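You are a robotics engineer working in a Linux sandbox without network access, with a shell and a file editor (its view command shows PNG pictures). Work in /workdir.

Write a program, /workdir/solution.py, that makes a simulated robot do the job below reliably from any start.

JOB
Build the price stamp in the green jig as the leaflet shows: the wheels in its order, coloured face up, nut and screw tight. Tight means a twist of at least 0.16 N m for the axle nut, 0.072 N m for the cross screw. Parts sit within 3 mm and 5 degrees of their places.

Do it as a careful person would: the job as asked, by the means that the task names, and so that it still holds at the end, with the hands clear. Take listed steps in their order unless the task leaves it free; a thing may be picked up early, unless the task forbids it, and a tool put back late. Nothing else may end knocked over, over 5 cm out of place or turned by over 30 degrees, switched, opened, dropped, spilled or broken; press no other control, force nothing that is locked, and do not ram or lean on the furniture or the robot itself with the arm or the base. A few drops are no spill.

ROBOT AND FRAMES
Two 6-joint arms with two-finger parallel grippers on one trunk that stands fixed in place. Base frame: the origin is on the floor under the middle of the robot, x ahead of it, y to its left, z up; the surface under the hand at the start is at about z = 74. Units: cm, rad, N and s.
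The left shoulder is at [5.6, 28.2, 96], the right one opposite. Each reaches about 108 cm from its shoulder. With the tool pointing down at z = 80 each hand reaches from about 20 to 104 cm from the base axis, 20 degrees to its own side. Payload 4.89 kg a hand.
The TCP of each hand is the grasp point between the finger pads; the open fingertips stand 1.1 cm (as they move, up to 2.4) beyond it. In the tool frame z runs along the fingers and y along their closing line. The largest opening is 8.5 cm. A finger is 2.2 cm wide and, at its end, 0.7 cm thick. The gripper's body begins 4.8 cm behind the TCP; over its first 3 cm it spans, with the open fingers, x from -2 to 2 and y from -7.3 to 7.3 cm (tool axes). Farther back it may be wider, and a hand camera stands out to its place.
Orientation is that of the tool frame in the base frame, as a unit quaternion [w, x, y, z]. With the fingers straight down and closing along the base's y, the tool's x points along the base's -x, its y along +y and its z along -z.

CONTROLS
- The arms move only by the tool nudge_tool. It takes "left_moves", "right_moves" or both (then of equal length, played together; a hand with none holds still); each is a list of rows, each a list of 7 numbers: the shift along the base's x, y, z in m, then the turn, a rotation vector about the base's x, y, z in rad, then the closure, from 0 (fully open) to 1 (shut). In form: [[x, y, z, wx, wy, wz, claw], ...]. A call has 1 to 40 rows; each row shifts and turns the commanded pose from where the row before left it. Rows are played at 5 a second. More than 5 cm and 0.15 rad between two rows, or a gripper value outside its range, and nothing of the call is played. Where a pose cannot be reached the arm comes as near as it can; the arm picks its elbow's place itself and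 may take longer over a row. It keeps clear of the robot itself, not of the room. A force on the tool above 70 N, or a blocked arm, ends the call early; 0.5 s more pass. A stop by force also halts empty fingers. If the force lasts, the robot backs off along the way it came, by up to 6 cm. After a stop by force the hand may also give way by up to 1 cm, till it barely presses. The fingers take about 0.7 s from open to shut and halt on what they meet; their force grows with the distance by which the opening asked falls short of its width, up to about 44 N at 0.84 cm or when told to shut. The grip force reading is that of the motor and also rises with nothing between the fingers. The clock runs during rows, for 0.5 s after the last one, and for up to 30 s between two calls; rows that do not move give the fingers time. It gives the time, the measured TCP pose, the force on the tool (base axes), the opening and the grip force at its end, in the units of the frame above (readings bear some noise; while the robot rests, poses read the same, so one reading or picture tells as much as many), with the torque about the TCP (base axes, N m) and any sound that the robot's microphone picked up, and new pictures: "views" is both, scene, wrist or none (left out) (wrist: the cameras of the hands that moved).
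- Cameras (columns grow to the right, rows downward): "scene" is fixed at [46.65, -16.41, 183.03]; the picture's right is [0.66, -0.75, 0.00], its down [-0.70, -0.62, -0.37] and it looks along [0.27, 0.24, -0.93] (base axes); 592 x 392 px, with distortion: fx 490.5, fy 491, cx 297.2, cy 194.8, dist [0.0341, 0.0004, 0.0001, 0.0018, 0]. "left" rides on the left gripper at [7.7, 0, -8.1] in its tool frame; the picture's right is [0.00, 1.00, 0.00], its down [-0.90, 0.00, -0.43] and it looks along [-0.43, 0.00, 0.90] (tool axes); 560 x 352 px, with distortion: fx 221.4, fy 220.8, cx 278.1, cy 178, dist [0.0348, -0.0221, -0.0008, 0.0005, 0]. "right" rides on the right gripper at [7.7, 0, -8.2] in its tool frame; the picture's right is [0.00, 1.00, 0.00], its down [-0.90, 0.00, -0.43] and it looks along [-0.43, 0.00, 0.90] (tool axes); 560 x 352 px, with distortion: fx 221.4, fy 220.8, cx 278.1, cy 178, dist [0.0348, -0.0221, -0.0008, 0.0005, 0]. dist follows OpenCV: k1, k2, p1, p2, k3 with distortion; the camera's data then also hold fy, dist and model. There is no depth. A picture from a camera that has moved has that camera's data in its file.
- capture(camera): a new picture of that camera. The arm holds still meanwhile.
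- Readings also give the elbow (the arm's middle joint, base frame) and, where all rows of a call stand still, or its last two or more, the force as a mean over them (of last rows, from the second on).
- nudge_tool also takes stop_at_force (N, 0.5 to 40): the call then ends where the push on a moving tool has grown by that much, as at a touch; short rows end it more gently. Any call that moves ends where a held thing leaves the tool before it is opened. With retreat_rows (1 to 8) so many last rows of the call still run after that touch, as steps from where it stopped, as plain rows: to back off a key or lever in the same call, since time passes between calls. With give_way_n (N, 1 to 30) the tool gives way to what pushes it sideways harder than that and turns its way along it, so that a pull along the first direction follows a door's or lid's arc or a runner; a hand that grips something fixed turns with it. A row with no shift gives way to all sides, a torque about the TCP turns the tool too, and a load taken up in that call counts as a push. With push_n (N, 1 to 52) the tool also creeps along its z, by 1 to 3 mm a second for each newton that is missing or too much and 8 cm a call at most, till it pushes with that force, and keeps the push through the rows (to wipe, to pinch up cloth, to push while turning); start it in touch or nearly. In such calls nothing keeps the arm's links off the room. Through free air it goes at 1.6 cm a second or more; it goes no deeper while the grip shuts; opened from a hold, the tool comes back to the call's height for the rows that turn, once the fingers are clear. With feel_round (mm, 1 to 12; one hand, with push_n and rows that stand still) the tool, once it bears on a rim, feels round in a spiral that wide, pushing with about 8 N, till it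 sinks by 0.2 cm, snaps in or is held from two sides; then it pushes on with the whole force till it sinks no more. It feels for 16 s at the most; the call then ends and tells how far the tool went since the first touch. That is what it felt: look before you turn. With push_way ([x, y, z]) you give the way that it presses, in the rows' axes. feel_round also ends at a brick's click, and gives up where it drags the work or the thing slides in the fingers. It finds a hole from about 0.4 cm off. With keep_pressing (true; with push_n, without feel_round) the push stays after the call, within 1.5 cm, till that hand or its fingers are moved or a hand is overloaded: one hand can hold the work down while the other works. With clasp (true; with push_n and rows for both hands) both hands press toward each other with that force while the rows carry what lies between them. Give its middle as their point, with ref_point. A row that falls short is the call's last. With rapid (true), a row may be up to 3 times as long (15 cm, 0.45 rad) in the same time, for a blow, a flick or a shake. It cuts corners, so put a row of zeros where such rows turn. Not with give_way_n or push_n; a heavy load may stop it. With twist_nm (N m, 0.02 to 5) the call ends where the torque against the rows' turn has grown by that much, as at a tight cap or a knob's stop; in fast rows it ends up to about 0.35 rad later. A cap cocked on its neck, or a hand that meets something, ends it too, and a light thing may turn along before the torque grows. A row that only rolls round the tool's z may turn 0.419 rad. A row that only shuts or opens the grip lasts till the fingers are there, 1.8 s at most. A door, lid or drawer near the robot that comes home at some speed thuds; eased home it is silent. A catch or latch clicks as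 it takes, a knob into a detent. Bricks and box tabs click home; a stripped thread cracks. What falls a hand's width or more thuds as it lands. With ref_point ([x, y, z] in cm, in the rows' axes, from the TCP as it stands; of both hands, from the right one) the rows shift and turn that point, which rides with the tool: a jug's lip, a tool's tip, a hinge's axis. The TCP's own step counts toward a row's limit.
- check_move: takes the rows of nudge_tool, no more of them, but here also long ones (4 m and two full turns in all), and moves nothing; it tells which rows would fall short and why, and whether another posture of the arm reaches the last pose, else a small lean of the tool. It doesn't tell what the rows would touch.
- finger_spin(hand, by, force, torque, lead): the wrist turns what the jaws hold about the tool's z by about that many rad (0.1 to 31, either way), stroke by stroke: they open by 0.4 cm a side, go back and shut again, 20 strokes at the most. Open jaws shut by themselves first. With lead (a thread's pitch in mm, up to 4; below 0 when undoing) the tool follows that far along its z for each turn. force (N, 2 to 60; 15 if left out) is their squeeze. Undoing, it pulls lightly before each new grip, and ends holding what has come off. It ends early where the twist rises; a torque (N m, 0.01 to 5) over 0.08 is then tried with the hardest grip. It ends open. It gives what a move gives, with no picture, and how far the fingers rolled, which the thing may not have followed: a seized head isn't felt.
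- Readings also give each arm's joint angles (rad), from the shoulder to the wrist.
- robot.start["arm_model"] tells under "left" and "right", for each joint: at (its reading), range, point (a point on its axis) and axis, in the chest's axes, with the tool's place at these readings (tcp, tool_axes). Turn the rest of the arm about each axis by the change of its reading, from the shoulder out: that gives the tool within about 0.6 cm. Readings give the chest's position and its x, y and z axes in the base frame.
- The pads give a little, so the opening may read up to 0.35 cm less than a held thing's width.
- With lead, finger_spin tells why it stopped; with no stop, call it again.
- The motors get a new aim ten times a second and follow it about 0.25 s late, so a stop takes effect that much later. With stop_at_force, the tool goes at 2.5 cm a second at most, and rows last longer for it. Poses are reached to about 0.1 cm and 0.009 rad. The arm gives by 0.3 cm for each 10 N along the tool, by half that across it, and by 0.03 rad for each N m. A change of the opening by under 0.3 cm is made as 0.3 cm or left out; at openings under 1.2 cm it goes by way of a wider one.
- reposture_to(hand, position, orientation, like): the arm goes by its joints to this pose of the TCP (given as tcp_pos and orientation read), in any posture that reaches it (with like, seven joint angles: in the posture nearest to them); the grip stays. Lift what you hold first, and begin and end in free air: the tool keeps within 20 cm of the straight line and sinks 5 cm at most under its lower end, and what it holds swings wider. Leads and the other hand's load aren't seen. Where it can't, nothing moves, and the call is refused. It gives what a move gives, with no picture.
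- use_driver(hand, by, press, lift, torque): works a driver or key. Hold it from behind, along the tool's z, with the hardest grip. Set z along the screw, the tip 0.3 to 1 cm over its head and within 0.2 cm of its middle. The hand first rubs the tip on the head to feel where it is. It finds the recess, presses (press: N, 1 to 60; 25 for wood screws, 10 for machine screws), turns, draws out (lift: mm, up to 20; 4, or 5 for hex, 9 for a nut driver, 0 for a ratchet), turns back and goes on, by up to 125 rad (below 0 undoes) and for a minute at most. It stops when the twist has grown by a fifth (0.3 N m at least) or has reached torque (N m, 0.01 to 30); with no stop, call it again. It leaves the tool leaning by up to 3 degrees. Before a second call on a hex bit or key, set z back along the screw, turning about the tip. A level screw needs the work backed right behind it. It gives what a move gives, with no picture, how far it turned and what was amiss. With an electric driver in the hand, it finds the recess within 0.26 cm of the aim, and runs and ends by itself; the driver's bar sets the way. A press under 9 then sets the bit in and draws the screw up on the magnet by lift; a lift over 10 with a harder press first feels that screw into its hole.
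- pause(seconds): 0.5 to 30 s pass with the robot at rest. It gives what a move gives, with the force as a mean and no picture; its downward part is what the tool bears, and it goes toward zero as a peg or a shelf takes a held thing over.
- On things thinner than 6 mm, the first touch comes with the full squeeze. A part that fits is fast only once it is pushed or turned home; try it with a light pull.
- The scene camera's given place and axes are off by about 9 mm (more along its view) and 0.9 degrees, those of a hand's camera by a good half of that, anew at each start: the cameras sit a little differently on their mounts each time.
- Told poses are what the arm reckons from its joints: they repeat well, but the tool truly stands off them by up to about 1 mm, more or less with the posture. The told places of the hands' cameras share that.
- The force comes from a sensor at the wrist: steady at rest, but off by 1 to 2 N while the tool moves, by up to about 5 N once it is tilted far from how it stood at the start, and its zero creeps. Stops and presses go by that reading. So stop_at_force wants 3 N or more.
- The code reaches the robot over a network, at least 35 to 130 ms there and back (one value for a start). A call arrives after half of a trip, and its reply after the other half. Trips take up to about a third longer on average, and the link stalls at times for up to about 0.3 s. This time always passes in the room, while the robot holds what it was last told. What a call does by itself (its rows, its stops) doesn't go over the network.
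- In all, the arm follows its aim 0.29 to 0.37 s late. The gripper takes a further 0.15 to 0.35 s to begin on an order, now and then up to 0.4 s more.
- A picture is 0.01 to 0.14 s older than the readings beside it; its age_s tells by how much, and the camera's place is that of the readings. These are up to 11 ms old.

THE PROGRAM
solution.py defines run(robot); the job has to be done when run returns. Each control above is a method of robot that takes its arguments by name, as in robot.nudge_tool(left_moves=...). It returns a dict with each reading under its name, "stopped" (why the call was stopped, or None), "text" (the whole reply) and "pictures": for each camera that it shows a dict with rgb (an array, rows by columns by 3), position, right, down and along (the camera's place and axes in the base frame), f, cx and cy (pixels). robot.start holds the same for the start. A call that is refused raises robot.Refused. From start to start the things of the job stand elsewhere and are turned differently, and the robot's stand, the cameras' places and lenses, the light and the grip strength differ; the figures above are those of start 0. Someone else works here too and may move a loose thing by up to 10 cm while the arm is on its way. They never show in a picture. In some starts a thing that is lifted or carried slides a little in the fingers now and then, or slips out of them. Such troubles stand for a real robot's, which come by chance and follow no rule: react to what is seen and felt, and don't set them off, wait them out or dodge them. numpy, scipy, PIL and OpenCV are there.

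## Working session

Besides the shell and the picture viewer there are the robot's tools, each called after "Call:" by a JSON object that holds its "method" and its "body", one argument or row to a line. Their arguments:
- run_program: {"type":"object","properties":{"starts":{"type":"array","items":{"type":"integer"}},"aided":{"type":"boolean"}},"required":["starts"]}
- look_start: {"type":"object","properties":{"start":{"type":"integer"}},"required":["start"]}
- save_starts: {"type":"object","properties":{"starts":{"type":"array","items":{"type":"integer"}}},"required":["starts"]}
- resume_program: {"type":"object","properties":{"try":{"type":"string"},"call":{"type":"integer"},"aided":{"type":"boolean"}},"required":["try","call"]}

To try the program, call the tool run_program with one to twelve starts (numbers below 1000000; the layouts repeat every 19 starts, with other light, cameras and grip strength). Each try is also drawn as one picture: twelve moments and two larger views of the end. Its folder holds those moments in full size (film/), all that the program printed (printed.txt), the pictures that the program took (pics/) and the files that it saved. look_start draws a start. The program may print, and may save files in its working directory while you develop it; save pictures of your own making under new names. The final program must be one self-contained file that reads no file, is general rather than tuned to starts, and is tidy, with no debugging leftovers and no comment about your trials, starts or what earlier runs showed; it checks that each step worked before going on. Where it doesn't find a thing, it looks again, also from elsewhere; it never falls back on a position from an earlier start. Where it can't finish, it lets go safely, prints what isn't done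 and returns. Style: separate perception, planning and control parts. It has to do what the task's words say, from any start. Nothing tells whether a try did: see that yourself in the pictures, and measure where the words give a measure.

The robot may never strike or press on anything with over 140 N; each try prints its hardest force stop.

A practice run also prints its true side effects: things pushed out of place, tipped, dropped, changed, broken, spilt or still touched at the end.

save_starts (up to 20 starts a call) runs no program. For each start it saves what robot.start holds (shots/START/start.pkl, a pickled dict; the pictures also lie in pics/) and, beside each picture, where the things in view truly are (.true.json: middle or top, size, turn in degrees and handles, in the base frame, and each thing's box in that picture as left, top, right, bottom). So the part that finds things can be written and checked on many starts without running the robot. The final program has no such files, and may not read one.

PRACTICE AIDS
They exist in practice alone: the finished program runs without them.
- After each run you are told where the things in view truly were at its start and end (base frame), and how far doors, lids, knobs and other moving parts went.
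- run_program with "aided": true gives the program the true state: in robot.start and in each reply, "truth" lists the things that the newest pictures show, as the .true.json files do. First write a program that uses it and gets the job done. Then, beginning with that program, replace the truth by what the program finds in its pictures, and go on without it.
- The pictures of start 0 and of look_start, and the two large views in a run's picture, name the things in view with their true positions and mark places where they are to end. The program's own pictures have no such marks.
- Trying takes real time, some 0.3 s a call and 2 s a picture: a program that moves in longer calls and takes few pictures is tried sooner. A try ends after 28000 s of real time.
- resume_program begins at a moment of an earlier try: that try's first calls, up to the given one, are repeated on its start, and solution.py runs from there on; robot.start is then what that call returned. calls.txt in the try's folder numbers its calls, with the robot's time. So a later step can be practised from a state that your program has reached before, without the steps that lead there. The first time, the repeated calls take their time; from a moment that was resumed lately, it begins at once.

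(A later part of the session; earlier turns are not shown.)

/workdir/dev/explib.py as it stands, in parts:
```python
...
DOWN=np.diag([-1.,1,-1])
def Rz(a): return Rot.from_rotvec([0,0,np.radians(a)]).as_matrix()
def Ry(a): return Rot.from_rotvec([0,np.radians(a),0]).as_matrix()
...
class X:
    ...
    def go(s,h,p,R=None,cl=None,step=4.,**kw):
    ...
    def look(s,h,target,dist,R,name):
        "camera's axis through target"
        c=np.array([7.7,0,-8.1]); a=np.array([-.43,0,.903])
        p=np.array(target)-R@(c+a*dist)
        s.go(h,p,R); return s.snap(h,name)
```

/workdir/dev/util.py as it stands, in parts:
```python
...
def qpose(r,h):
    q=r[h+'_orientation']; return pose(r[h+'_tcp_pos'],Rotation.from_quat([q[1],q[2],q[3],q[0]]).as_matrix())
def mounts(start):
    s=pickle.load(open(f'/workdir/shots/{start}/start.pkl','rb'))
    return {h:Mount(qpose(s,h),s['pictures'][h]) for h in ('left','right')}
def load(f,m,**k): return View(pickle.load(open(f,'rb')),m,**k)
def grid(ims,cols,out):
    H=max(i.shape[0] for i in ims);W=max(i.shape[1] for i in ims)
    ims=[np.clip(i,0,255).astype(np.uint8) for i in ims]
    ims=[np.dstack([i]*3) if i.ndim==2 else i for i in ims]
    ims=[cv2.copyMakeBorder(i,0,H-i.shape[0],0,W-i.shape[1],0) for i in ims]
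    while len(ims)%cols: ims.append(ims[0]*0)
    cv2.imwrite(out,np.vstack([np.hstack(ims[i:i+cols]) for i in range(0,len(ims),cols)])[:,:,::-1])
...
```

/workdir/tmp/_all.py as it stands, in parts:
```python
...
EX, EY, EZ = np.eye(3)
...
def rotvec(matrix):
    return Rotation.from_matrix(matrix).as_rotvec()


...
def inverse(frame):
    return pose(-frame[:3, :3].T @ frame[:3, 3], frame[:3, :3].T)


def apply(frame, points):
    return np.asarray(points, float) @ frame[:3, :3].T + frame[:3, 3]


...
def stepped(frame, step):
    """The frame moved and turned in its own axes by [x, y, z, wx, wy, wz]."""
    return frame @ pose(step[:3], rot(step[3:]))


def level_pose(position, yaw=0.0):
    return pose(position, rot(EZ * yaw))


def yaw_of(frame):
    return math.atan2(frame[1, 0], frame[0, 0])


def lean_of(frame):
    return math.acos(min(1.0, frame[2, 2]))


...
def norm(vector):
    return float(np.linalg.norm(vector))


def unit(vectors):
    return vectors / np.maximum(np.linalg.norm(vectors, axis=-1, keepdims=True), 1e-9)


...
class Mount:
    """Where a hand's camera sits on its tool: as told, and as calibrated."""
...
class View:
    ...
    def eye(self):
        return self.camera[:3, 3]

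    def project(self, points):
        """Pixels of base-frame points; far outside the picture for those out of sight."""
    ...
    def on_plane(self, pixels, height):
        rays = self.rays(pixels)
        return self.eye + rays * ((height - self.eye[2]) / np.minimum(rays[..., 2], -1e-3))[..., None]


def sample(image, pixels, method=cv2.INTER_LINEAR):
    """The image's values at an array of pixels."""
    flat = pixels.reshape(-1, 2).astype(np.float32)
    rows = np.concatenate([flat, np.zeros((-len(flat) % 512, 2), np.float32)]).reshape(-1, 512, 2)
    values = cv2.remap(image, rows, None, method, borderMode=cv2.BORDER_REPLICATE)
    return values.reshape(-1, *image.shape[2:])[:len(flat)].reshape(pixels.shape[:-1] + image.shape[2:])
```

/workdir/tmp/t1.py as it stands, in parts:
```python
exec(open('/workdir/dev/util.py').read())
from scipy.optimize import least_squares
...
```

View /workdir/tmp/a.png

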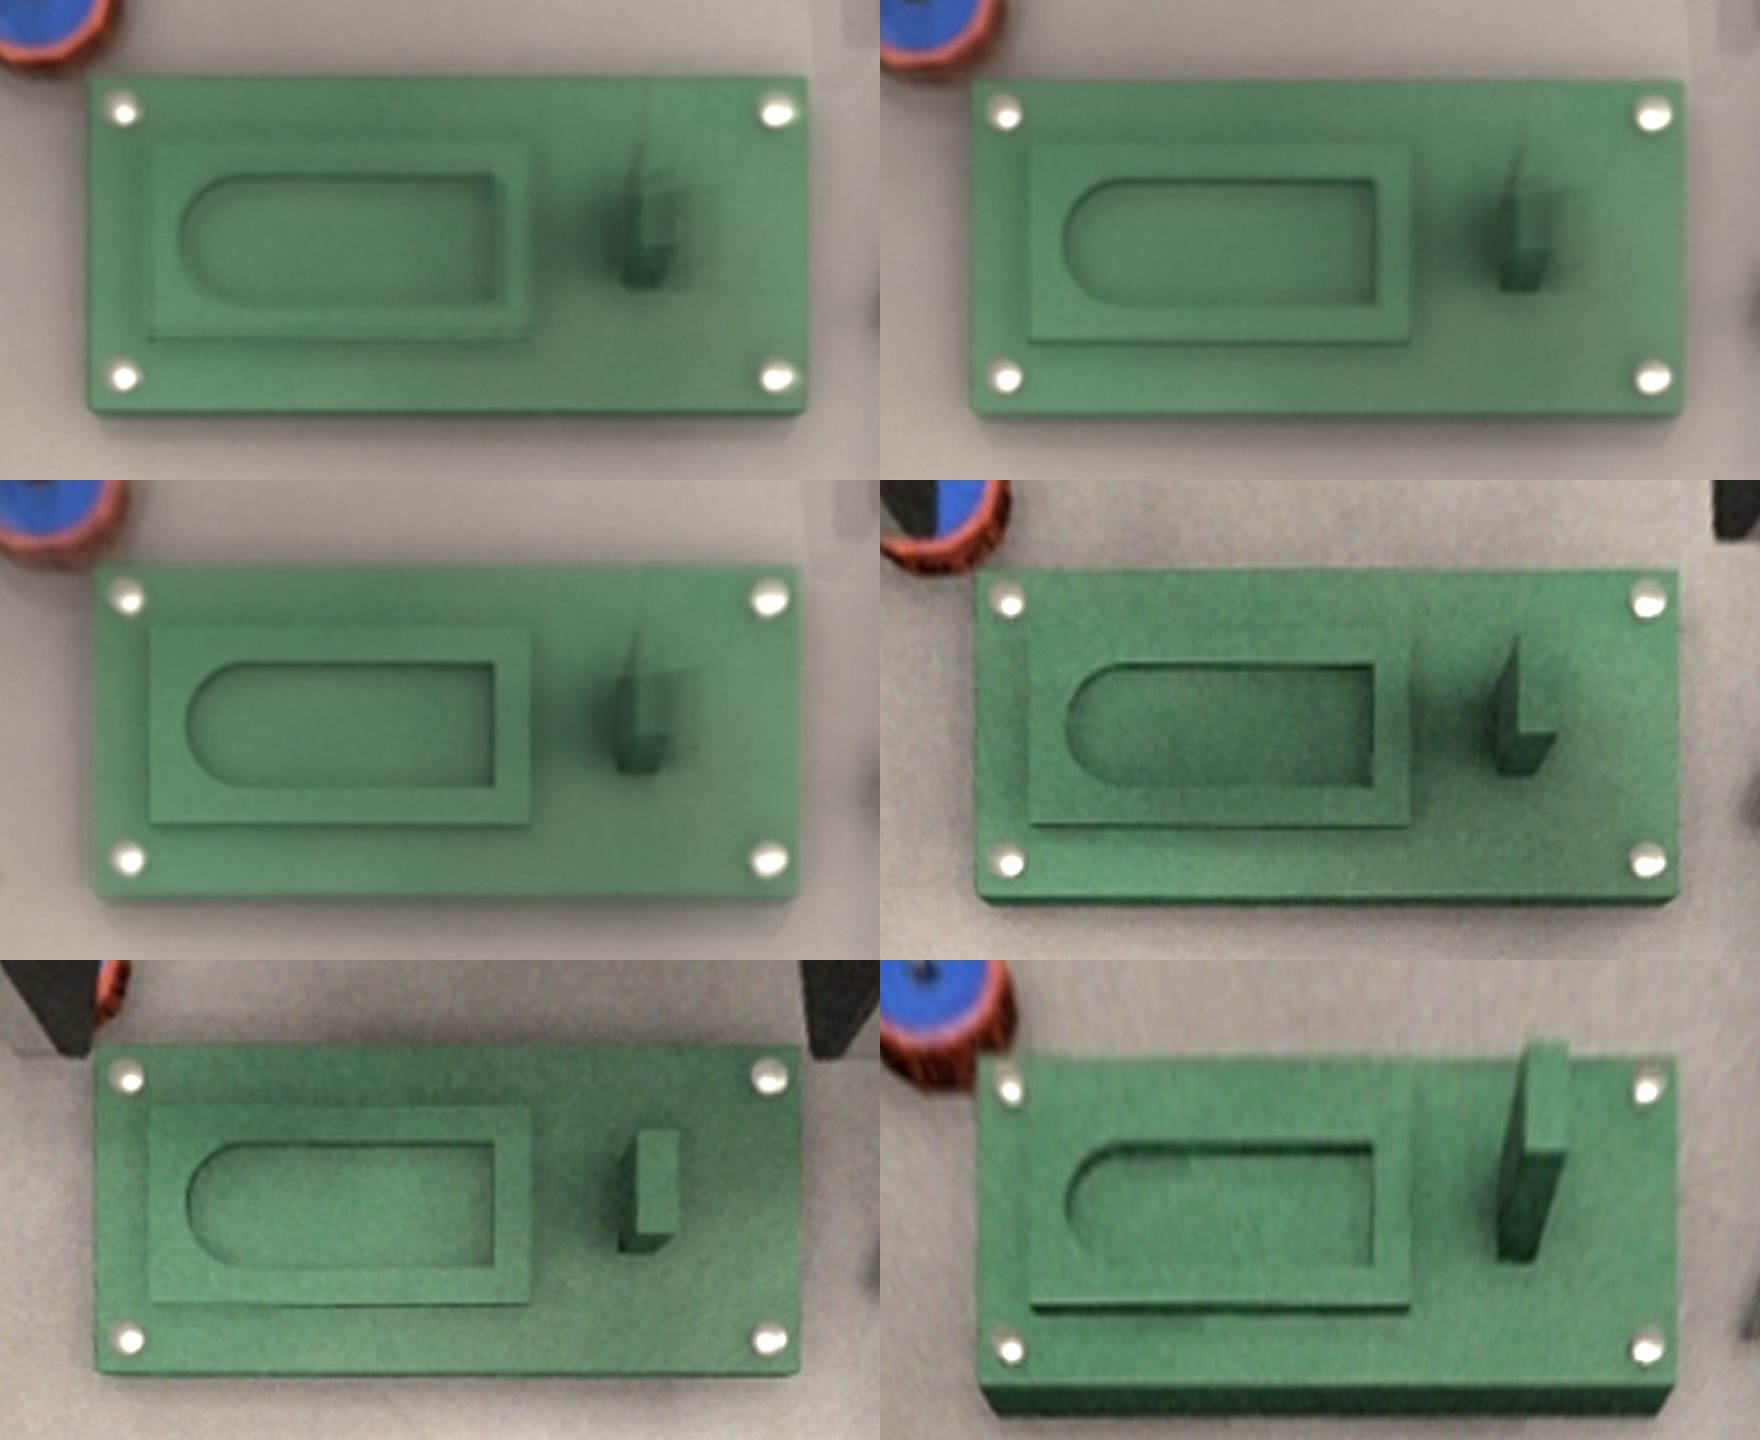

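```bash
cd /workdir; cat > dev/p2_solids.py <<'E'


# ======================================================================================
# Perception: solid models and their outlines
# ======================================================================================

def circle(radius, x=0.0, y=0.0, sides=24):
    angles = np.arange(sides) * 2 * math.pi / sides
    return np.column_stack([x + radius * np.cos(angles), y + radius * np.sin(angles)])


def rectangle(x0, x1, y0, y1):
    return np.array([[x0, y0], [x1, y0], [x1, y1], [x0, y1]], float)


def tongue(radius, length):
    """A half disc round the origin, drawn out along x to a square end."""
    angles = np.linspace(math.pi / 2, 3 * math.pi / 2, 13)
    arc = radius * np.column_stack([np.cos(angles), np.sin(angles)])
    return np.vstack([arc, [[length, -radius], [length, radius]]])


def at_height(outline, z):
    return np.column_stack([outline, np.full(len(outline), z)])


class Lines:
    """Straight pieces, each between two faces, cut into evenly spread sample points."""

    def __init__(self, starts, ends, normals_a, normals_b, crease, spacing):
        counts = np.maximum(1, np.round(np.linalg.norm(ends - starts, axis=1) / spacing)).astype(int)
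        index = np.repeat(np.arange(len(starts)), counts)
        share = np.concatenate([(np.arange(n) + 0.5) / n for n in counts])[:, None]
        self.points = starts[index] * (1 - share) + ends[index] * share
        self.tangents = unit(ends - starts)[index]
        self.normals_a, self.normals_b, self.crease = normals_a[index], normals_b[index], crease[index]

    def drawn(self, eye):
        """Which samples lie on a silhouette or on a sharp edge that faces the eye."""
        sight = eye - self.points
        a, b = (np.sum(sight * normals, 1) > 0 for normals in (self.normals_a, self.normals_b))
        return (a != b) | (a & b & self.crease)


class Solid:
    """A convex body between two counter-clockwise rings of corners, the upper one last."""

    def __init__(self, lower, upper, rims=(True, True), spacing=0.2):
        self.corners = np.vstack([lower, upper])
        count = len(lower)
        next_lower, next_upper = np.roll(lower, -1, 0), np.roll(upper, -1, 0)
        sides = unit(np.cross(next_lower - lower, upper - lower))
        up = unit(np.cross(lower - lower.mean(0), next_lower - lower.mean(0)).sum(0))
        self.normals = np.vstack([sides, -up, up])
        self.offsets = np.sum(self.normals * np.vstack([lower, lower[0], upper[0]]), 1)
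        before = np.roll(sides, 1, 0)
        pieces = [(lower, upper, before, sides, np.sum(before * sides, 1) < 0.7)]
        for shown, ring, after, cap in zip(rims, (lower, upper), (next_lower, next_upper), (-up, up)):
            if shown:
                pieces.append((ring, after, sides, np.tile(cap, (count, 1)), np.ones(count, bool)))
        self.lines = Lines(*(np.concatenate(column) for column in zip(*pieces)), spacing)

    def depth(self, points):
        """How far points lie inside (negative outside)."""
        return (self.offsets - points @ self.normals.T).min(-1)

    def hides(self, eye, points, margin=-0.02):
        """Whether the sight line to each point passes through the body grown by the margin."""
        room = self.offsets + margin - self.normals @ eye
        rate = (points - eye) @ self.normals.T
        with np.errstate(divide="ignore", invalid="ignore"):
            cut = room / rate
        enter = np.where(rate < 0, cut, 0).max(1)
        leave = np.where(rate > 0, cut, 1).min(1)
        return enter < np.minimum(leave, 1)


def prism(outline, z0, z1, **options):
    return Solid(at_height(outline, z0), at_height(outline, z1), **options)


def turned(profile, frame=np.eye(4), sides=24, spacing=0.2):
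    """A lathed body round the frame's z, from its (height, radius) pairs."""
    rings = [apply(frame, at_height(circle(radius, sides=sides), z)) for z, radius in profile]
    last = len(rings) - 2
    return [Solid(rings[i], rings[i + 1], (i == 0, i == last), spacing) for i in range(last + 1)]


def marking(outline, z, spacing=0.2):
    """A closed line on a face that looks up: a hole's rim, or a print's border."""
    ring = at_height(outline, z)
    ups = np.tile(EZ, (len(ring), 1))
    return Lines(ring, np.roll(ring, -1, 0), ups, ups, np.ones(len(ring), bool), spacing)


class Shape:
    """A thing's model: convex bodies, and lines on them."""

    def __init__(self, solids, markings=()):
        self.solids = list(solids)
        self.lines = [solid.lines for solid in self.solids] + list(markings)
        self.points = np.vstack([lines.points for lines in self.lines])
        self.tangents = np.vstack([lines.tangents for lines in self.lines])
        self.corners = np.vstack([solid.corners for solid in self.solids])

    def depth(self, points):
        return np.max([solid.depth(points) for solid in self.solids], 0)

    def hides(self, eye, points, margin=-0.02):
        return np.any([solid.hides(eye, points, margin) for solid in self.solids], 0)

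    def outline(self, eye):
        """The indices of the sample points that an eye in the shape's frame sees as edges."""
        index = np.flatnonzero(np.concatenate([lines.drawn(eye) for lines in self.lines]))
        return index[~self.hides(eye, self.points[index])]
E
cat > tmp/meas.py <<'E'
exec(open('/workdir/dev/util.py').read())
def edge_search(v,P,T,reach):
    uv=v.project(P); t=unit(v.project(P+.02*T)-uv); n=np.stack([-t[:,1],t[:,0]],1)
    s=np.arange(-reach-1,reach+1.01,.25)
    prof=sum(sample(v.rgb,uv[:,None]+s[None,:,None]*n[:,None]+k*t[:,None],cv2.INTER_CUBIC) for k in(-1,0,1))/3
    g=np.linalg.norm(prof[:,4:]-prof[:,:-4],axis=2); s=s[2:-2]
    peak=(g[:,1:-1]>=g[:,:-2])&(g[:,1:-1]>g[:,2:])
    sc=np.where(peak,np.minimum(g[:,1:-1],25)*np.exp(-.5*(s[1:-1]/(reach*.6))**2),0)
    i=sc.argmax(1)+1; r=np.arange(len(P))
    a,b,c=g[r,i-1],g[r,i],g[r,i+1]
    off=s[i]+.25*np.clip(.5*(a-c)/np.minimum(a-2*b+c,-1e-6),-1,1)
    ok=(sc.max(1)>0)&(uv>3).all(1)&(uv<v.size-4).all(1)
    return uv+n*off[:,None],n,np.where(ok,np.clip((b-3)/10,0,1),0)
def fit(build,x0,F,views,free=(0,1,5),mount=False,reaches=(4,3,2,2,1.5,1.5,1.5,1.5),names=None):
    x=np.array(x0,float); m=views[0].mount
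    for reach in reaches:
        sh=build(*x); D=[]
        for k in range(len(x)):
            for e in (1e-4,-1e-4):
                y=x.copy(); y[k]+=e; p=build(*y).points
                if len(p)==len(sh.points): break
            D.append((p-sh.points)/e)
        JJ=[];rr=[];ww=[]
        for v in views:
            idx=sh.outline(apply(inverse(F),v.eye)); Pl=sh.points[idx]; P=apply(F,Pl)
            tg,n,w=edge_search(v,P,sh.tangents[idx]@F[:3,:3].T,reach)
            uv=v.project(P); r=((tg-uv)*n).sum(1); J=[]
            for k in free:
                J.append(((v.project(apply(stepped(F,np.eye(6)[k]*1e-4),Pl))-uv)*n).sum(1)/1e-4)
            for d in D: J.append(((v.project(apply(F,Pl+d[idx]*1e-4))-uv)*n).sum(1)/1e-4)
            if mount:
                t0=m.true
                for k in range(6):
                    m.true=stepped(t0,np.eye(6)[k]*1e-4); J.append(((v.project(P)-uv)*n).sum(1)/1e-4)
                m.true=t0
            JJ.append(np.array(J).T);rr.append(r);ww.append(w)
        J=np.vstack(JJ);r=np.concatenate(rr);w0=np.concatenate(ww); d=np.zeros(J.shape[1])
        for _ in range(5):
            w=w0/(1+((r-J@d)/(reach*.25))**2)
            d=np.linalg.solve(J.T@(J*w[:,None])+np.eye(J.shape[1])*5,J.T@(w*r))
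        st=np.zeros(6); st[list(free)]=d[:len(free)]; F=stepped(F,st); x+=d[len(free):len(free)+len(x)]
        if mount: m.true=stepped(m.true,d[-6:])
    print('pose',F[:3,3],'yaw %.2f lean %.2f'%(np.degrees(yaw_of(F)),np.degrees(lean_of(F))),'rms %.3f'%np.sqrt((w*r*r).sum()/w.sum()), dict(zip(build.__code__.co_varnames,np.round(x,3).tolist())))
    if mount: d=inverse(m.told)@m.true; print('  mount',d[:3,3],np.degrees(rotvec(d[:3,:3])))
    return F,x
def overlay(v,sh,F,size=440):
    idx=sh.outline(apply(inverse(F),v.eye)); uv=v.project(apply(F,sh.points[idx]))
    c=(uv.min(0)+uv.max(0))/2; h=(uv.max(0)-uv.min(0)).max()/2+8; k=size/2/h
    im=cv2.warpAffine(v.rgb*1.4,np.array([[k,0,size/2-k*c[0]],[0,k,size/2-k*c[1]]]),(size,size),flags=cv2.INTER_CUBIC)
    im=np.clip(im,0,255).astype(np.uint8)
    for p in (uv-c)*k+size/2: cv2.circle(im,tuple(np.round(p).astype(int).tolist()),1,(255,0,255),-1)
    return im[::-1,::-1]
E
cat > tmp/t2.py <<'E'
exec(open('/workdir/tmp/meas.py').read())
M=mounts(0); R='/workdir/runs/003_start0/'
for h,t in pickle.load(open('/workdir/tmp/m0.pkl','rb')).items(): M[h].true=t
def jig(x0,x1,w,hb,rx0,rx1,rw,hr,pr,pl,px0,px1,pw,ph,va,vb,vy,vr):
    return Shape([prism(rectangle(x0,x1,-w,w),0,hb,rims=(False,True)),prism(rectangle(rx0,rx1,-rw,rw),hb,hr,rims=(False,True)),prism(rectangle(px0,px1,-pw,pw),hb,ph,rims=(False,True))],
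        [marking(tongue(pr,pl),hr)]+[marking(circle(vr,x,y,12),hb+.03) for x in(va,vb) for y in(-vy,vy)])
ims=[]
for h,o in (('right',(79.6,8.3)),('left',(79.75,8.5))):
    V=[load(R+f'{h[0]}j{i}.pkl',M[h]) for i in range(11)]
    x=[-3.95,13.85,4.15,.85,-2.47,7.0,2.46,1.17,1.56,6.12,9.2,10.2,1.2,3.1,-3.15,13.05,3.3,.42]
    F,_=fit(lambda:jig(*x),[],level_pose([*o,74],-np.pi/2),V,free=(0,1,2,3,4,5),mount=True)
    F,x=fit(jig,x,F,V,free=(0,1,3,4,5),mount=True)
    ims+=[overlay(V[i],jig(*x),F,600) for i in(1,3,5)]
pickle.dump({h:M[h].true for h in M},open('/workdir/tmp/m0.pkl','wb'))
grid(ims,3,'/workdir/tmp/a.png')
E
python3 tmp/t2.py
```

```text
pose [79.631  8.38  73.999] yaw -89.96 lean 0.07 rms 0.279 {}
  mount [ 0.128 -0.284  1.262] [ 0.365 -0.589 -0.645]
pose [79.654  8.481 73.999] yaw -90.06 lean 0.22 rms 0.244 {'x0': -3.999, 'x1': 14.106, 'w': 4.235, 'hb': 0.868, 'rx0': -2.486, 'rx1': 7.138, 'rw': 2.483, 'hr': 1.133, 'pr': 1.607, 'pl': 6.256, 'px0': 9.428, 'px1': 10.369, 'pw': 1.187, 'ph': 2.919, 'va': -3.177, 'vb': 13.344, 'vy': 3.357, 'vr': 0.405}
  mount [ 0.164 -0.333  0.87 ] [ 0.269 -0.676 -0.579]
pose [79.763  8.625 73.91 ] yaw -89.49 lean 0.20 rms 0.273 {}
  mount [ 0.035  0.015 -0.841] [-0.442  0.052 -0.767]
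pose [79.78   8.717 73.91 ] yaw -89.50 lean 0.04 rms 0.240 {'x0': -4.005, 'x1': 14.077, 'w': 4.222, 'hb': 0.902, 'rx0': -2.489, 'rx1': 7.129, 'rw': 2.467, 'hr': 1.156, 'pr': 1.613, 'pl': 6.242, 'px0': 9.429, 'px1': 10.359, 'pw': 1.18, 'ph': 2.886, 'va': -3.179, 'vb': 13.296, 'vy': 3.329, 'vr': 0.396}
  mount [ 0.021  0.024 -1.25 ] [-0.456  0.08  -0.72 ]
```

View /workdir/tmp/a.png

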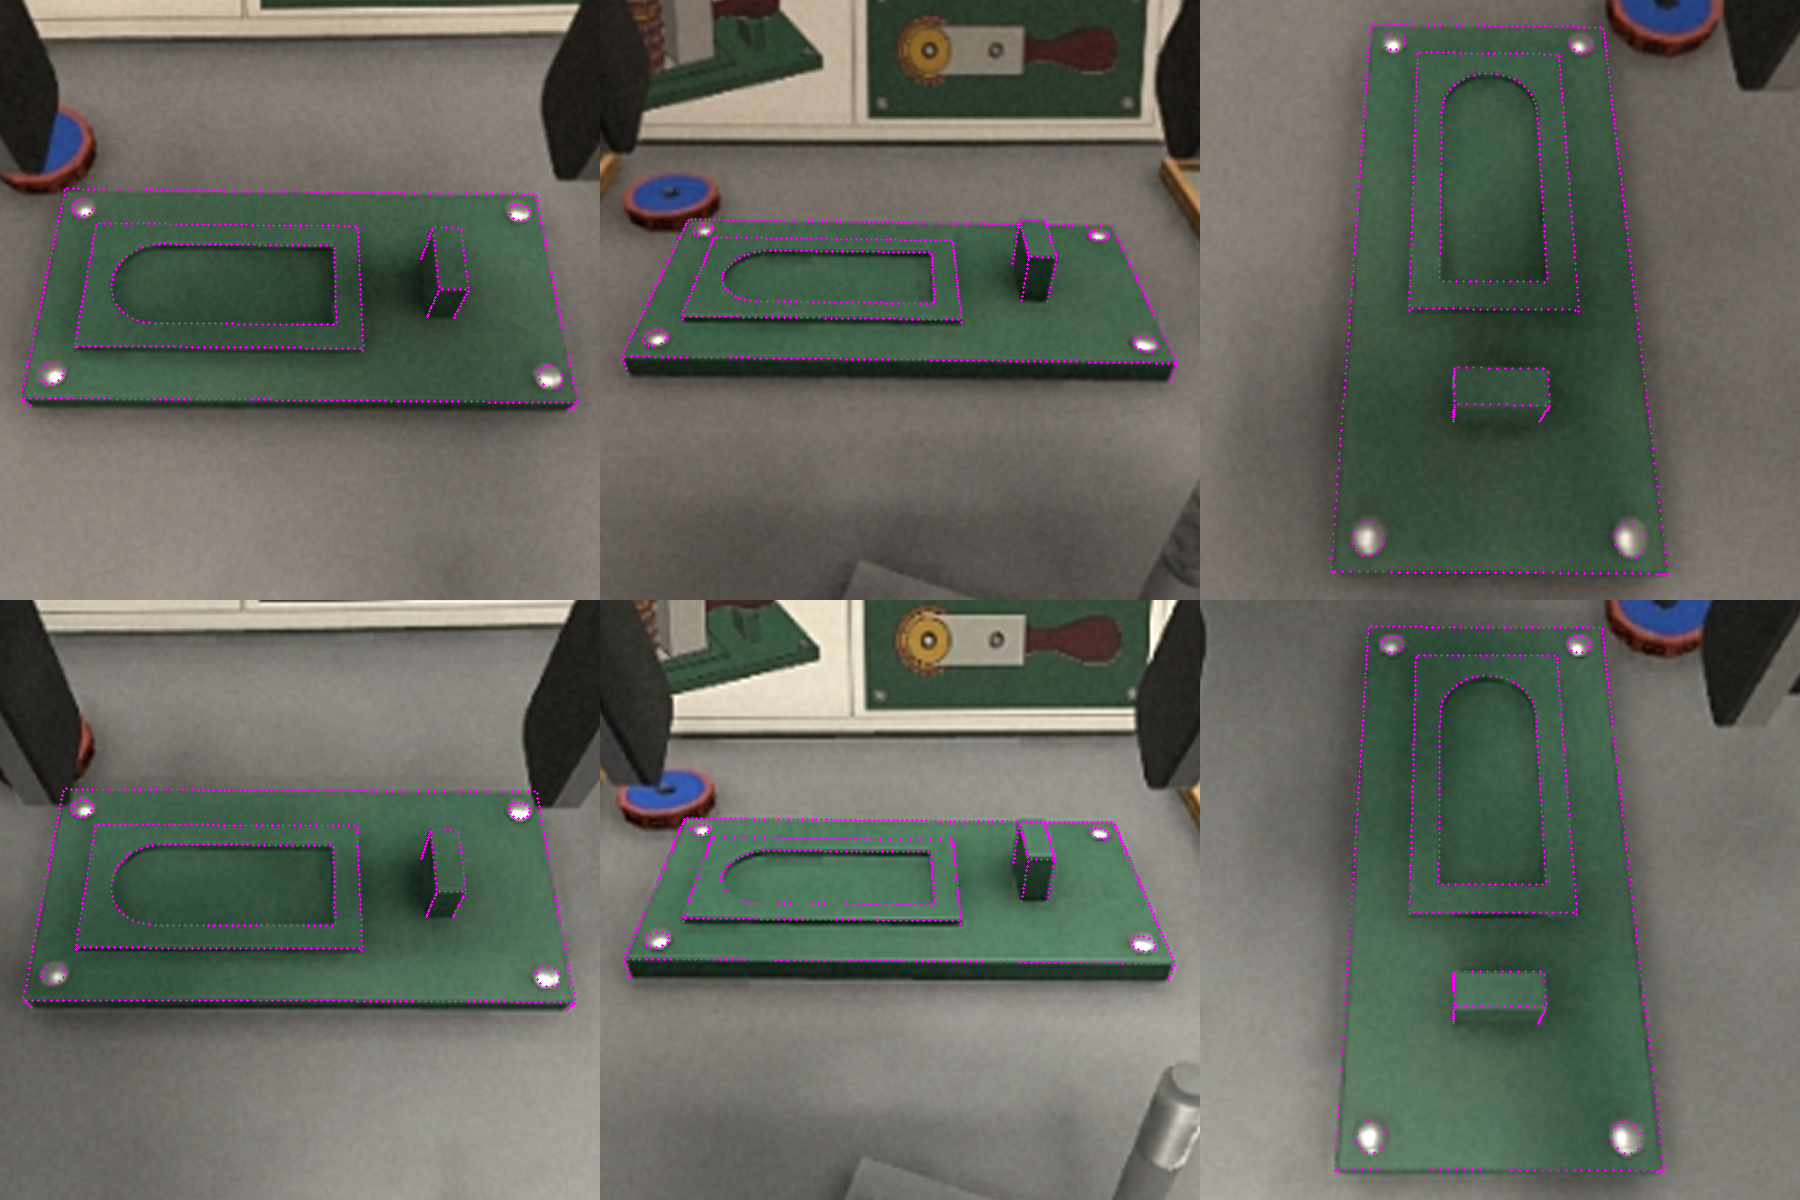

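```bash
cd /workdir; cat dev/explib.py > solution.py; cat >> solution.py <<'E'
def run(robot):
    x=X(robot)
    pickle.dump({k:v for k,v in robot.start.items()},open('start.pkl','wb'))
    x.go('left',[55,45,100],DOWN)
    J=np.array([79.6,3.5,75])
    lst=[(0,0,30,0,0),(0,0,30,-6,-22),(0,0,30,-6,22),(0,0,30,14,20),(0,0,30,14,-20),(0,-15,40,0,0),(0,0,22,0,0),(0,0,22,0,-11),(0,0,22,0,11),(0,0,22,8,0),(0,-25,22,0,0),(0,30,24,0,0),
         (45,0,22,0,0),(90,0,22,0,0),(90,0,26,-12,8),(-45,0,22,0,0),(-90,0,22,0,0),(-90,0,26,-12,-8),(0,0,17,0,0)]
    for h in ('right','left'):
        for i,(yaw,tilt,d,dx,dy) in enumerate(lst):
            x.look(h,J+[dx,dy,0],d,Rz(yaw)@Ry(-tilt)@DOWN,f'{h[0]}j{i}')
        x.go(h,[55,-45 if h=='right' else 45,100],DOWN)
E

```

```text
(no output)
```

Call:
{"method": "run_program", "body": {
  "starts": [0,19]
}}

```text
start 0: the program ran to its end; ended at 91 s after 79 calls; force stops 0; side effects: none; picture: runs/005_start0/film.png
truly, at the start (base frame, cm): axle plate middle [66.3, 1.4, 78.2], turned 71.0 degrees; handle block middle [78.2, -40.8, 76.5], turned 143.0 degrees; cover plate middle [72.3, -16.0, 75.5], turned -90.0 degrees; type wheel middle [54.4, 20.3, 74.4], turned -22.0 degrees; spacer middle [86.4, 39.2, 75.5], turned -90.0 degrees; type wheel middle [86.4, 13.9, 74.4], turned -33.0 degrees; spacer middle [86.4, 33.4, 75.5], turned -90.0 degrees; type wheel middle [64.8, 10.4, 74.4], turned -62.0 degrees; spacer middle [86.4, 27.6, 75.5], turned -90.0 degrees; type wheel middle [75.6, 25.6, 74.9], turned 166.0 degrees; spacer middle [86.4, 21.8, 75.5], turned -90.0 degrees; type wheel middle [77.1, 38.5, 74.9], turned -127.0 degrees; axle nut middle [98.8, -22.4, 74.7], turned 62.0 degrees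; cross screw middle [78.6, -8.4, 74.3], turned -65.0 degrees; stubby screwdriver middle [72.3, -27.5, 76.1], turned -90.0 degrees; frame tray middle [78.8, -22.5, 75.1], turned -90.0 degrees
truly, at the end (base frame, cm): axle plate middle [66.3, 1.4, 78.2], turned 71.0 degrees; handle block middle [78.2, -40.8, 76.5], turned 143.0 degrees; cover plate middle [72.3, -16.0, 75.5], turned -90.0 degrees; type wheel middle [54.4, 20.3, 74.4], turned -22.0 degrees; spacer middle [86.4, 39.2, 75.5], turned -90.0 degrees; type wheel middle [86.4, 13.9, 74.4], turned -33.0 degrees; spacer middle [86.4, 33.4, 75.5], turned -90.0 degrees; type wheel middle [64.8, 10.4, 74.4], turned -62.0 degrees; spacer middle [86.4, 27.6, 75.5], turned -90.0 degrees; type wheel middle [75.6, 25.6, 74.9], turned 166.0 degrees; spacer middle [86.4, 21.8, 75.5], turned -90.0 degrees; type wheel middle [77.1, 38.5, 74.9], turned -127.0 degrees; axle nut middle [98.8, -22.4, 74.7], turned 62.0 degrees; cross screw middle [78.6, -8.4, 74.3], turned -65.0 degrees; letter s block middle [72.0, -52.9, 75.7], turned -94.0 degrees; letter y block middle [72.0, -58.3, 75.7], turned -90.0 degrees
] t 46.5 stop None F [-0.1, -0.5, 0.6] op 8.51
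go left [74.4   3.5  93.99] err [-0.01  0.07  0.02] [0.002 0.002 0.   ] t 49.6 stop None F [-0.4, 0.2, -0.7] op 8.51
go left [ 68.4  -18.5   93.99] err [0.02 0.   0.02] [ 0.002 -0.002  0.   ] t 51.7 stop None F [0.1, -0.4, -0.4] op 8.51
go left [68.4  25.5  93.99] err [ 0.02 -0.02  0.02] [-0.008 -0.002  0.   ] t 54.9 stop None F [0.0, -0.6, -0.1] op 8.51
go left [88.4  23.5  93.99] err [ 0.04  0.   -0.04] [0.004 0.006 0.   ] t 57.0 stop None F [-0.4, -0.1, -0.5] op 8.51
go left [ 88.4  -16.5   93.99] err [-0.12 22.77 -0.07] [ 0.    -0.006  0.   ] t 58.9 stop None F [0.0, -0.3, -0.5] op 8.51
go left [ 77.68   3.5  104.52] err [ 7.154  2.06  -7.314] [ 0.     -0.1898  0.    ] t 60.1 stop None F [-0.1, -0.5, -0.3] op 8.51
go left [77.84  3.5  86.77] err [-0.04   0.04   0.004] [-0.002  0.002  0.   ] t 61.9 stop None F [0.4, -0.6, -0.2] op 8.51
go left [77.84 -7.5  86.77] err [-0.1   -0.02  -0.006] [0.    0.004 0.   ] t 63.3 stop None F [-0.4, -0.5, -0.6] op 8.51
go left [77.84 14.5  86.77] err [ 0.05  -0.03  -0.006] [ 0.    -0.006  0.   ] t 65.5 stop None F [-0.4, -0.3, -0.3] op 8.51
go left [85.84  3.5  86.77] err [ 0.02   0.03  -0.046] [0.    0.006 0.   ] t 67.2 stop None F [0.2, 0.0, -1.1] op 8.51
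go left [82.98  3.5  86.41] err [1.703 0.07  0.203] [ 0.     -0.2782  0.    ] t 68.5 stop None F [-0.2, 0.0, 0.2] op 8.51
go left [70.55  3.5  85.44] err [-0.035  0.05  -0.004] [-0.0033 -0.0003 -0.003 ] t 70.7 stop None F [1.2, -0.5, -1.6] op 8.51
go left [78.36  2.26 86.77] err [-0.085  0.025  0.034] [0.0029 0.0034 0.0005] t 72.9 stop None F [0.1, -0.4, -0.8] op 8.51
go left [79.6   1.74 86.77] err [ 0.04  -0.02  -0.016] [-0.0028  0.     -0.0028] t 74.9 stop None F [-0.2, -0.2, -0.8] op 8.51
go left [67.6   8.02 90.38] err [-0.06   0.06   0.002] [0.     0.     0.0057] t 76.6 stop None F [0.1, -0.3, -0.4] op 8.51
go left [78.36  4.74 86.77] err [ 0.155 -0.105  0.034] [-0.0015 -0.0037 -0.0005] t 80.9 stop None F [-0.4, -0.2, -0.4] op 8.51
go left [79.6   5.26 86.77] err [-0.02   0.04  -0.046] [ 0.0014  0.0042 -0.0028] t 83.0 stop None F [-0.4, -0.6, -0.4] op 8.51
go left [67.6  -1.02 90.38] err [ 0.01   0.    -0.028] [ 0.0014 -0.0014 -0.    ] t 84.6 stop None F [0.2, -0.4, -0.7] op 8.51
go left [79.99  3.5  82.25] err [-0.04  -0.02   0.109] [-0.004  0.002  0.004] t 87.8 stop None F [-0.1, -0.5, 0.2] op 8.51
go left [ 55  45 100] err [-0.09 -0.06  0.02] [ 0.002 -0.008  0.002] t 91.3 stop None F [0.3, -0.4, -0.5] op 8.51

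start 19: the program ran to its end; ended at 89 s after 79 calls; force stops 0; side effects: none; picture: runs/005_start19/film.png
truly, at the start (base frame, cm): axle plate middle [66.3, 1.4, 78.2], turned 71.0 degrees; handle block middle [78.2, -40.8, 76.5], turned 143.0 degrees; cover plate middle [72.3, -16.0, 75.5], turned -90.0 degrees; type wheel middle [54.4, 20.3, 74.4], turned -22.0 degrees; spacer middle [86.4, 39.2, 75.5], turned -90.0 degrees; type wheel middle [86.4, 13.9, 74.4], turned -33.0 degrees; spacer middle [86.4, 33.4, 75.5], turned -90.0 degrees; type wheel middle [64.8, 10.4, 74.4], turned -62.0 degrees; spacer middle [86.4, 27.6, 75.5], turned -90.0 degrees; type wheel middle [75.6, 25.6, 74.9], turned 166.0 degrees; spacer middle [86.4, 21.8, 75.5], turned -90.0 degrees; type wheel middle [77.1, 38.5, 74.9], turned -127.0 degrees; axle nut middle [98.8, -22.4, 74.7], turned 62.0 degrees; cross screw middle [78.6, -8.4, 74.3], turned -65.0 degrees; stubby screwdriver middle [72.3, -27.5, 76.1], turned -90.0 degrees; frame tray middle [78.8, -22.5, 75.1], turned -90.0 degrees
truly, at the end (base frame, cm): axle plate middle [66.3, 1.4, 78.2], turned 71.0 degrees; handle block middle [78.2, -40.8, 76.5], turned 143.0 degrees; cover plate middle [72.3, -16.0, 75.5], turned -90.0 degrees; type wheel middle [86.4, 13.9, 74.4], turned -33.0 degrees; type wheel middle [64.8, 10.4, 74.4], turned -62.0 degrees; spacer middle [86.4, 27.6, 75.5], turned -90.0 degrees; type wheel middle [75.6, 25.6, 74.9], turned 166.0 degrees; spacer middle [86.4, 21.8, 75.5], turned -90.0 degrees; axle nut middle [98.8, -22.4, 74.7], turned 62.0 degrees; cross screw middle [78.6, -8.4, 74.3], turned -65.0 degrees; letter s block middle [72.0, -52.9, 75.7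], turned -94.0 degrees; letter y block middle [72.0, -58.3, 75.7], turned -90.0 degrees; letter t block middle [78.8, -52.9, 75.7], turned -86.0 degrees; stubby screwdriver middle [72.3, -27.5, 76.1], turned -90.0 degrees; letter h block middle [72.0, -63.7, 75.7], turned -86.0 degrees; letter r block middle [78.8, -58.3, 75.7], turned -94.0 degrees
  0.004] t 45.1 stop None F [-0.7, -0.2, -0.1] op 8.51
go left [74.4   3.5  93.99] err [ 0.04 -0.14  0.03] [ 0.006  0.004 -0.002] t 48.2 stop None F [-1.1, -0.5, 0.6] op 8.51
go left [ 68.4  -18.5   93.99] err [-0.06  0.14 -0.02] [-0.004 -0.004  0.   ] t 50.1 stop None F [-0.9, 0.0, 1.3] op 8.51
go left [68.4  25.5  93.99] err [0.04 0.04 0.03] [-0.004 -0.002  0.006] t 53.2 stop None F [-0.4, -0.3, 1.2] op 8.51
go left [88.4  23.5  93.99] err [ 0.07 -0.02 -0.  ] [ 0.     0.002 -0.002] t 55.1 stop None F [-1.2, -0.7, 1.1] op 8.51
go left [ 88.4  -16.5   93.99] err [-0.1  22.77 -0.05] [ 0.    -0.004 -0.002] t 57.2 stop None F [-0.1, 0.5, 0.2] op 8.51
go left [ 77.68   3.5  104.52] err [ 7.114  1.93  -7.314] [-0.002  -0.1898  0.0003] t 58.4 stop None F [-0.5, 0.3, 0.9] op 8.51
go left [77.84  3.5  86.77] err [ 0.01   0.14  -0.016] [0.006 0.002 0.   ] t 60.0 stop None F [-0.4, 0.1, 0.4] op 8.51
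go left [77.84 -7.5  86.77] err [-0.02  -0.02  -0.036] [-0.006  0.     0.   ] t 61.4 stop None F [0.3, 0.5, 0.6] op 8.51
go left [77.84 14.5  86.77] err [-0.01   0.01   0.114] [-0.002  0.002 -0.002] t 63.4 stop None F [-0.5, -0.1, -0.1] op 8.51
go left [85.84  3.5  86.77] err [-0.03  -0.03  -0.026] [ 0.002 -0.002  0.   ] t 65.0 stop None F [-0.5, 0.8, 0.0] op 8.51
go left [82.98  3.5  86.41] err [1.723 0.06  0.113] [ 0.     -0.2802  0.    ] t 66.7 stop None F [-0.5, -0.6, 0.3] op 8.51
go left [70.55  3.5  85.44] err [-0.075  0.03   0.066] [-0.0039 -0.0022 -0.001 ] t 68.9 stop None F [0.2, -0.3, 1.6] op 8.51
go left [78.36  2.26 86.77] err [0.055 0.005 0.004] [ 0.0022  0.0052 -0.0014] t 71.1 stop None F [-0.4, -0.6, 0.3] op 8.51
go left [79.6   1.74 86.77] err [ 0.07  -0.03  -0.026] [ 0.0028 -0.      0.0028] t 73.2 stop None F [-0.1, 0.2, 0.3] op 8.51
go left [67.6   8.02 90.38] err [-0.07   0.     0.012] [-0.     -0.0028  0.0014] t 74.9 stop None F [-0.5, -0.9, 0.5] op 8.51
go left [78.36  4.74 86.77] err [0.045 0.035 0.094] [ 0.0023  0.0055 -0.0031] t 79.0 stop None F [-0.5, 0.9, 0.7] op 8.51
go left [79.6   5.26 86.77] err [-0.03  -0.02  -0.036] [-0.0028 -0.     -0.    ] t 81.0 stop None F [0.4, -0.4, 0.6] op 8.51
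go left [67.6  -1.02 90.38] err [ 0.09   0.03  -0.058] [ 0.     -0.0028  0.0028] t 82.6 stop None F [-0.5, 0.0, -0.6] op 8.51
go left [79.99  3.5  82.25] err [-0.12  -0.05  -0.001] [ 0.     0.002 -0.004] t 85.9 stop None F [-1.0, 0.0, 0.5] op 8.51
go left [ 55  45 100] err [-0.02  0.02  0.09] [ 0.004 -0.002  0.004] t 89.4 stop None F [0.2, -0.2, 1.0] op 8.51
```

```bash
cd /workdir; cat > tmp/t3.py <<'E'
exec(open('/workdir/tmp/meas.py').read())
from scipy.optimize import least_squares
def jig(x0,x1,w,hb,rx0,rx1,rw,hr,pr,pl,px0,px1,pw,ph,va,vb,vy,vr):
    return Shape([prism(rectangle(x0,x1,-w,w),0,hb,rims=(False,True)),prism(rectangle(rx0,rx1,-rw,rw),hb,hr,rims=(False,True)),prism(rectangle(px0,px1,-pw,pw),hb,ph,rims=(False,True))],
        [marking(tongue(pr,pl),hr)]+[marking(circle(vr,x,y,12),hb+.03) for x in(va,vb) for y in(-vy,vy)])
def green(rgb): return (rgb[...,1]-(rgb[...,0]*.75+rgb[...,2]*.25))/(rgb.sum(-1)/3+8)
x0=[-3.97,14.0,4.2,.9,-2.47,7.07,2.46,1.15,1.59,6.19,9.35,10.3,1.18,2.9,-3.15,13.2,3.32,.4]
out={}
for st in (0,19):
  R=f'/workdir/runs/005_start{st}/'; s=pickle.load(open(R+'start.pkl','rb'))
  for h in ('right','left'):
    m=Mount(qpose(s,h),s['pictures'][h]); print('==',st,h,m.told[:3,3],s['pictures'][h]['f'],s['pictures'][h]['dist'])
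    V=[load(R+f'{h[0]}j{i}.pkl',m) for i in range(19)]
    obs=[];P0=np.array([[79.6+a*3.3,3.4+b*8.15,74.9] for a in(-1,1) for b in(-1,1)])
    for k,v in enumerate(V):
        g=cv2.GaussianBlur(v.rgb,(0,0),1); th=cv2.morphologyEx(g[...,0],cv2.MORPH_TOPHAT,np.ones((15,15)))
        n,lab,stt,ce=cv2.connectedComponentsWithStats((th>30).astype(np.uint8)); gr=green(g)>.15; c=[]
        for i in range(1,n):
            if not 4<stt[i,4]<200: continue
            mm=(lab==i).astype(np.uint8); ring=cv2.dilate(mm,np.ones((7,7)))>cv2.dilate(mm,np.ones((5,5)))
            if gr[ring].mean()>.5: c.append(ce[i])
        if not c: continue
        c=np.array(c); W=v.on_plane(c,74.9)
        for j in range(4):
            d=np.linalg.norm(W-P0[j],axis=1)
            if d.min()<2.2: obs.append((k,j,c[d.argmin()]))
    def f(x):
        m.true=stepped(m.told,x[:6]); P=x[6:].reshape(4,3)
        return np.concatenate([V[k].project(P[j])-c for k,j,c in obs])
    sol=least_squares(f,np.r_[np.zeros(6),P0.ravel()],loss='soft_l1',f_scale=.5); r=f(sol.x); P=sol.x[6:].reshape(4,3)
    print(len(obs),sol.x[:3],np.degrees(sol.x[3:6]),r.std(),P.mean(0),norm(P[0]-P[1]),norm(P[0]-P[2]))
    F=level_pose([P[:,0].mean(),P[:,1].mean()+5.02,P[:,2].mean()-.95],-np.pi/2)
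    F,_=fit(lambda:jig(*x0),[],F,V,free=(0,1,2,3,4,5),mount=True,reaches=(3,2,1.5,1.5))
    F,x=fit(jig,x0,F,V,free=(0,1,3,4,5),mount=True,reaches=(2,1.5,1.5,1.5))
    # per view residual shift
    sh=jig(*x); o=[]
    for v in V:
        idx=sh.outline(apply(inverse(F),v.eye)); P=apply(F,sh.points[idx])
        tg,n,w=edge_search(v,P,sh.tangents[idx]@F[:3,:3].T,1.5); r=((tg-v.project(P))*n).sum(1); w=w/(1+(r/.4)**2)
        o.append(np.linalg.solve(n.T@(n*w[:,None])+1e-6*np.eye(2),n.T@(w*r)))
    print(np.round(np.array(o).T,2)); out[st,h]=m.true
pickle.dump(out,open('/workdir/tmp/m5.pkl','wb'))
E
python3 tmp/t3.py
```

```text
== 0 right [ 7.81 -0.01 -8.15] 221.4 [ 0.035 -0.022 -0.001  0.001  0.   ]
74 [ 0.06  -0.289  0.979] [ 0.294 -0.407 -0.516] 0.44368920415321284 [79.571  3.377 75.006] 16.233494966089715 6.580125681226373
pose [79.632  8.446 74.01 ] yaw -89.93 lean 0.32 rms 0.275 {}
  mount [ 0.061 -0.307  1.034] [ 0.287 -0.426 -0.559]
pose [79.636  8.45  74.01 ] yaw -89.93 lean 0.16 rms 0.261 {'x0': -3.992, 'x1': 14.012, 'w': 4.195, 'hb': 0.89, 'rx0': -2.447, 'rx1': 7.076, 'rw': 2.457, 'hr': 1.191, 'pr': 1.589, 'pl': 6.202, 'px0': 9.358, 'px1': 10.281, 'pw': 1.185, 'ph': 2.965, 'va': -3.158, 'vb': 13.27, 'vy': 3.32, 'vr': 0.384}
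  mount [ 0.06  -0.291  1.016] [ 0.298 -0.425 -0.552]
[[ 0.1   0.03 -0.19 -0.12 -0.27  0.03 -0.15  0.16 -0.03 -0.06 -0.05 -0.02 -0.06 -0.14  0.27  0.19 -0.04  0.1   0.01]
 [ 0.05 -0.11 -0.09  0.05  0.08 -0.07 -0.05 -0.07 -0.1   0.13 -0.21 -0.01  0.11  0.08  0.15  0.01  0.21 -0.14  0.05]]
== 0 left [ 7.65  0.14 -8.03] 221.4 [ 0.035 -0.022 -0.001  0.001  0.   ]
73 [ 0.073  0.215 -1.203] [-0.155 -0.086 -0.25 ] 0.2538550006755462 [79.753  3.584 74.973] 16.24519766928704 6.5760514063260205
pose [79.807  8.657 74.016] yaw -90.01 lean 0.37 rms 0.269 {}
  mount [ 0.08   0.16  -1.184] [-0.237 -0.116 -0.251]
pose [79.805  8.644 74.016] yaw -90.00 lean 0.23 rms 0.261 {'x0': -3.971, 'x1': 13.962, 'w': 4.195, 'hb': 0.872, 'rx0': -2.459, 'rx1': 7.051, 'rw': 2.442, 'hr': 1.139, 'pr': 1.595, 'pl': 6.187, 'px0': 9.339, 'px1': 10.263, 'pw': 1.17, 'ph': 2.882, 'va': -3.16, 'vb': 13.196, 'vy': 3.312, 'vr': 0.397}
  mount [ 0.085  0.167 -1.155] [-0.207 -0.128 -0.253]
[[-0.19 -0.16  0.07  0.09  0.   -0.05  0.04 -0.15  0.06 -0.01  0.1  -0.1   0.02 -0.1  -0.02  0.03 -0.08  0.04  0.29]
 [ 0.32  0.03 -0.04  0.03  0.06 -0.11 -0.02 -0.07  0.13 -0.17 -0.29 -0.14 -0.01  0.13 -0.05  0.13  0.07  0.07  0.15]]
== 19 right [ 7.776  0.08  -8.164] 221.4 [ 0.035 -0.022 -0.001  0.001  0.   ]
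75 [ 0.245  0.336 -0.363] [0.142 0.539 0.566] 0.37974348060475177 [79.595  3.492 75.017] 16.247541407275794 6.57656864111356
pose [79.634  8.559 74.   ] yaw -89.93 lean 0.40 rms 0.311 {}
  mount [ 0.231  0.27  -0.245] [0.123 0.536 0.519]
pose [79.645  8.564 74.   ] yaw -89.95 lean 0.13 rms 0.296 {'x0': -4.009, 'x1': 14.015, 'w': 4.197, 'hb': 0.898, 'rx0': -2.426, 'rx1': 7.058, 'rw': 2.443, 'hr': 1.218, 'pr': 1.6, 'pl': 6.214, 'px0': 9.357, 'px1': 10.265, 'pw': 1.178, 'ph': 2.975, 'va': -2.998, 'vb': 13.221, 'vy': 3.285, 'vr': 0.294}
  mount [ 0.236  0.315 -0.288] [0.149 0.534 0.528]
[[ 0.14  0.03 -0.11 -0.08 -0.87  0.09  0.25 -0.12 -0.16 -0.08 -0.02  0.08 -0.12  0.03  0.19  0.08  0.01  0.09 -0.26]
 [ 0.04 -0.14 -0.07 -0.03  0.04 -0.08  0.11  0.14  0.04 -0.12 -0.06  0.01  0.07  0.04  0.29  0.03 -0.03 -0.16 -0.13]]
== 19 left [ 7.602  0.064 -8.07 ] 221.4 [ 0.035 -0.022 -0.001  0.001  0.   ]
75 [-0.6    0.09   0.477] [-0.2   -0.084 -0.341] 0.5167828529384108 [79.743  3.585 74.742] 16.243753734138664 6.588701660098691
pose [79.79   8.656 73.694] yaw -89.94 lean 0.29 rms 0.290 {}
  mount [-0.592 -0.002  0.591] [-0.292 -0.117 -0.365]
pose [79.79   8.658 73.694] yaw -89.91 lean 0.24 rms 0.278 {'x0': -3.962, 'x1': 14.017, 'w': 4.199, 'hb': 0.899, 'rx0': -2.448, 'rx1': 7.06, 'rw': 2.443, 'hr': 1.168, 'pr': 1.594, 'pl': 6.2, 'px0': 9.356, 'px1': 10.277, 'pw': 1.184, 'ph': 2.939, 'va': -3.209, 'vb': 13.257, 'vy': 3.339, 'vr': 0.381}
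  mount [-0.595  0.006  0.584] [-0.288 -0.114 -0.365]
[[ 0.22 -0.02  0.18 -0.25  0.13 -0.01 -0.15 -0.02 -0.12 -0.2   0.04  0.05 -0.03  0.03  0.04  0.25  0.03 -0.17  0.09]
 [-0.51  0.1  -0.02  0.07  0.15 -0.08 -0.12  0.13 -0.06 -0.21 -0.1  -0.08  0.23  0.01 -0.08  0.03 -0.13  0.03  0.21]]
```

```bash
cd /workdir; cat > tmp/t4.py <<'E'
exec(open('/workdir/tmp/meas.py').read())
MM=pickle.load(open('/workdir/tmp/m5.pkl','rb'))
def fingers(tip,gap,th,w):
    return Shape([prism(rectangle(-w,w,gap,gap+th),tip-3.5,tip,rims=(False,True),spacing=.1),prism(rectangle(-w,w,-gap-th,-gap),tip-3.5,tip,rims=(False,True),spacing=.1)])
ims=[]
for st in (0,19):
  R=f'/workdir/runs/005_start{st}/'; s=pickle.load(open(R+'start.pkl','rb'))
  for h in ('right','left'):
    m=Mount(qpose(s,h),s['pictures'][h]); m.true=MM[st,h]
    V=[load(R+f'{h[0]}j{i}.pkl',m) for i in range(19)]
    v=V[0]; v.rgb=np.mean([u.rgb for u in V],0); v.tool=np.eye(4)
    F,_=fit(lambda:fingers(1.07,4.255,.7,1.1),[],np.eye(4),[v],free=(0,1,2),reaches=(5,4,3,2,2))
    v.rgb=v.rgb*2
    ims.append(overlay(v,fingers(1.07,4.255,.7,1.1),F,900)[200:700])
grid(ims,2,'/workdir/tmp/a.png')
E
python3 tmp/t4.py
```

```text
pose [ 0.123 -0.019 -0.006] yaw 0.00 lean 0.00 rms 0.391 {}
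pose [-0.01   0.142  0.067] yaw 0.00 lean 0.00 rms 0.366 {}
pose [ 0.099  0.089 -0.175] yaw 0.00 lean 0.00 rms 0.417 {}
pose [-0.042  0.11   0.185] yaw 0.00 lean 0.00 rms 0.408 {}
```

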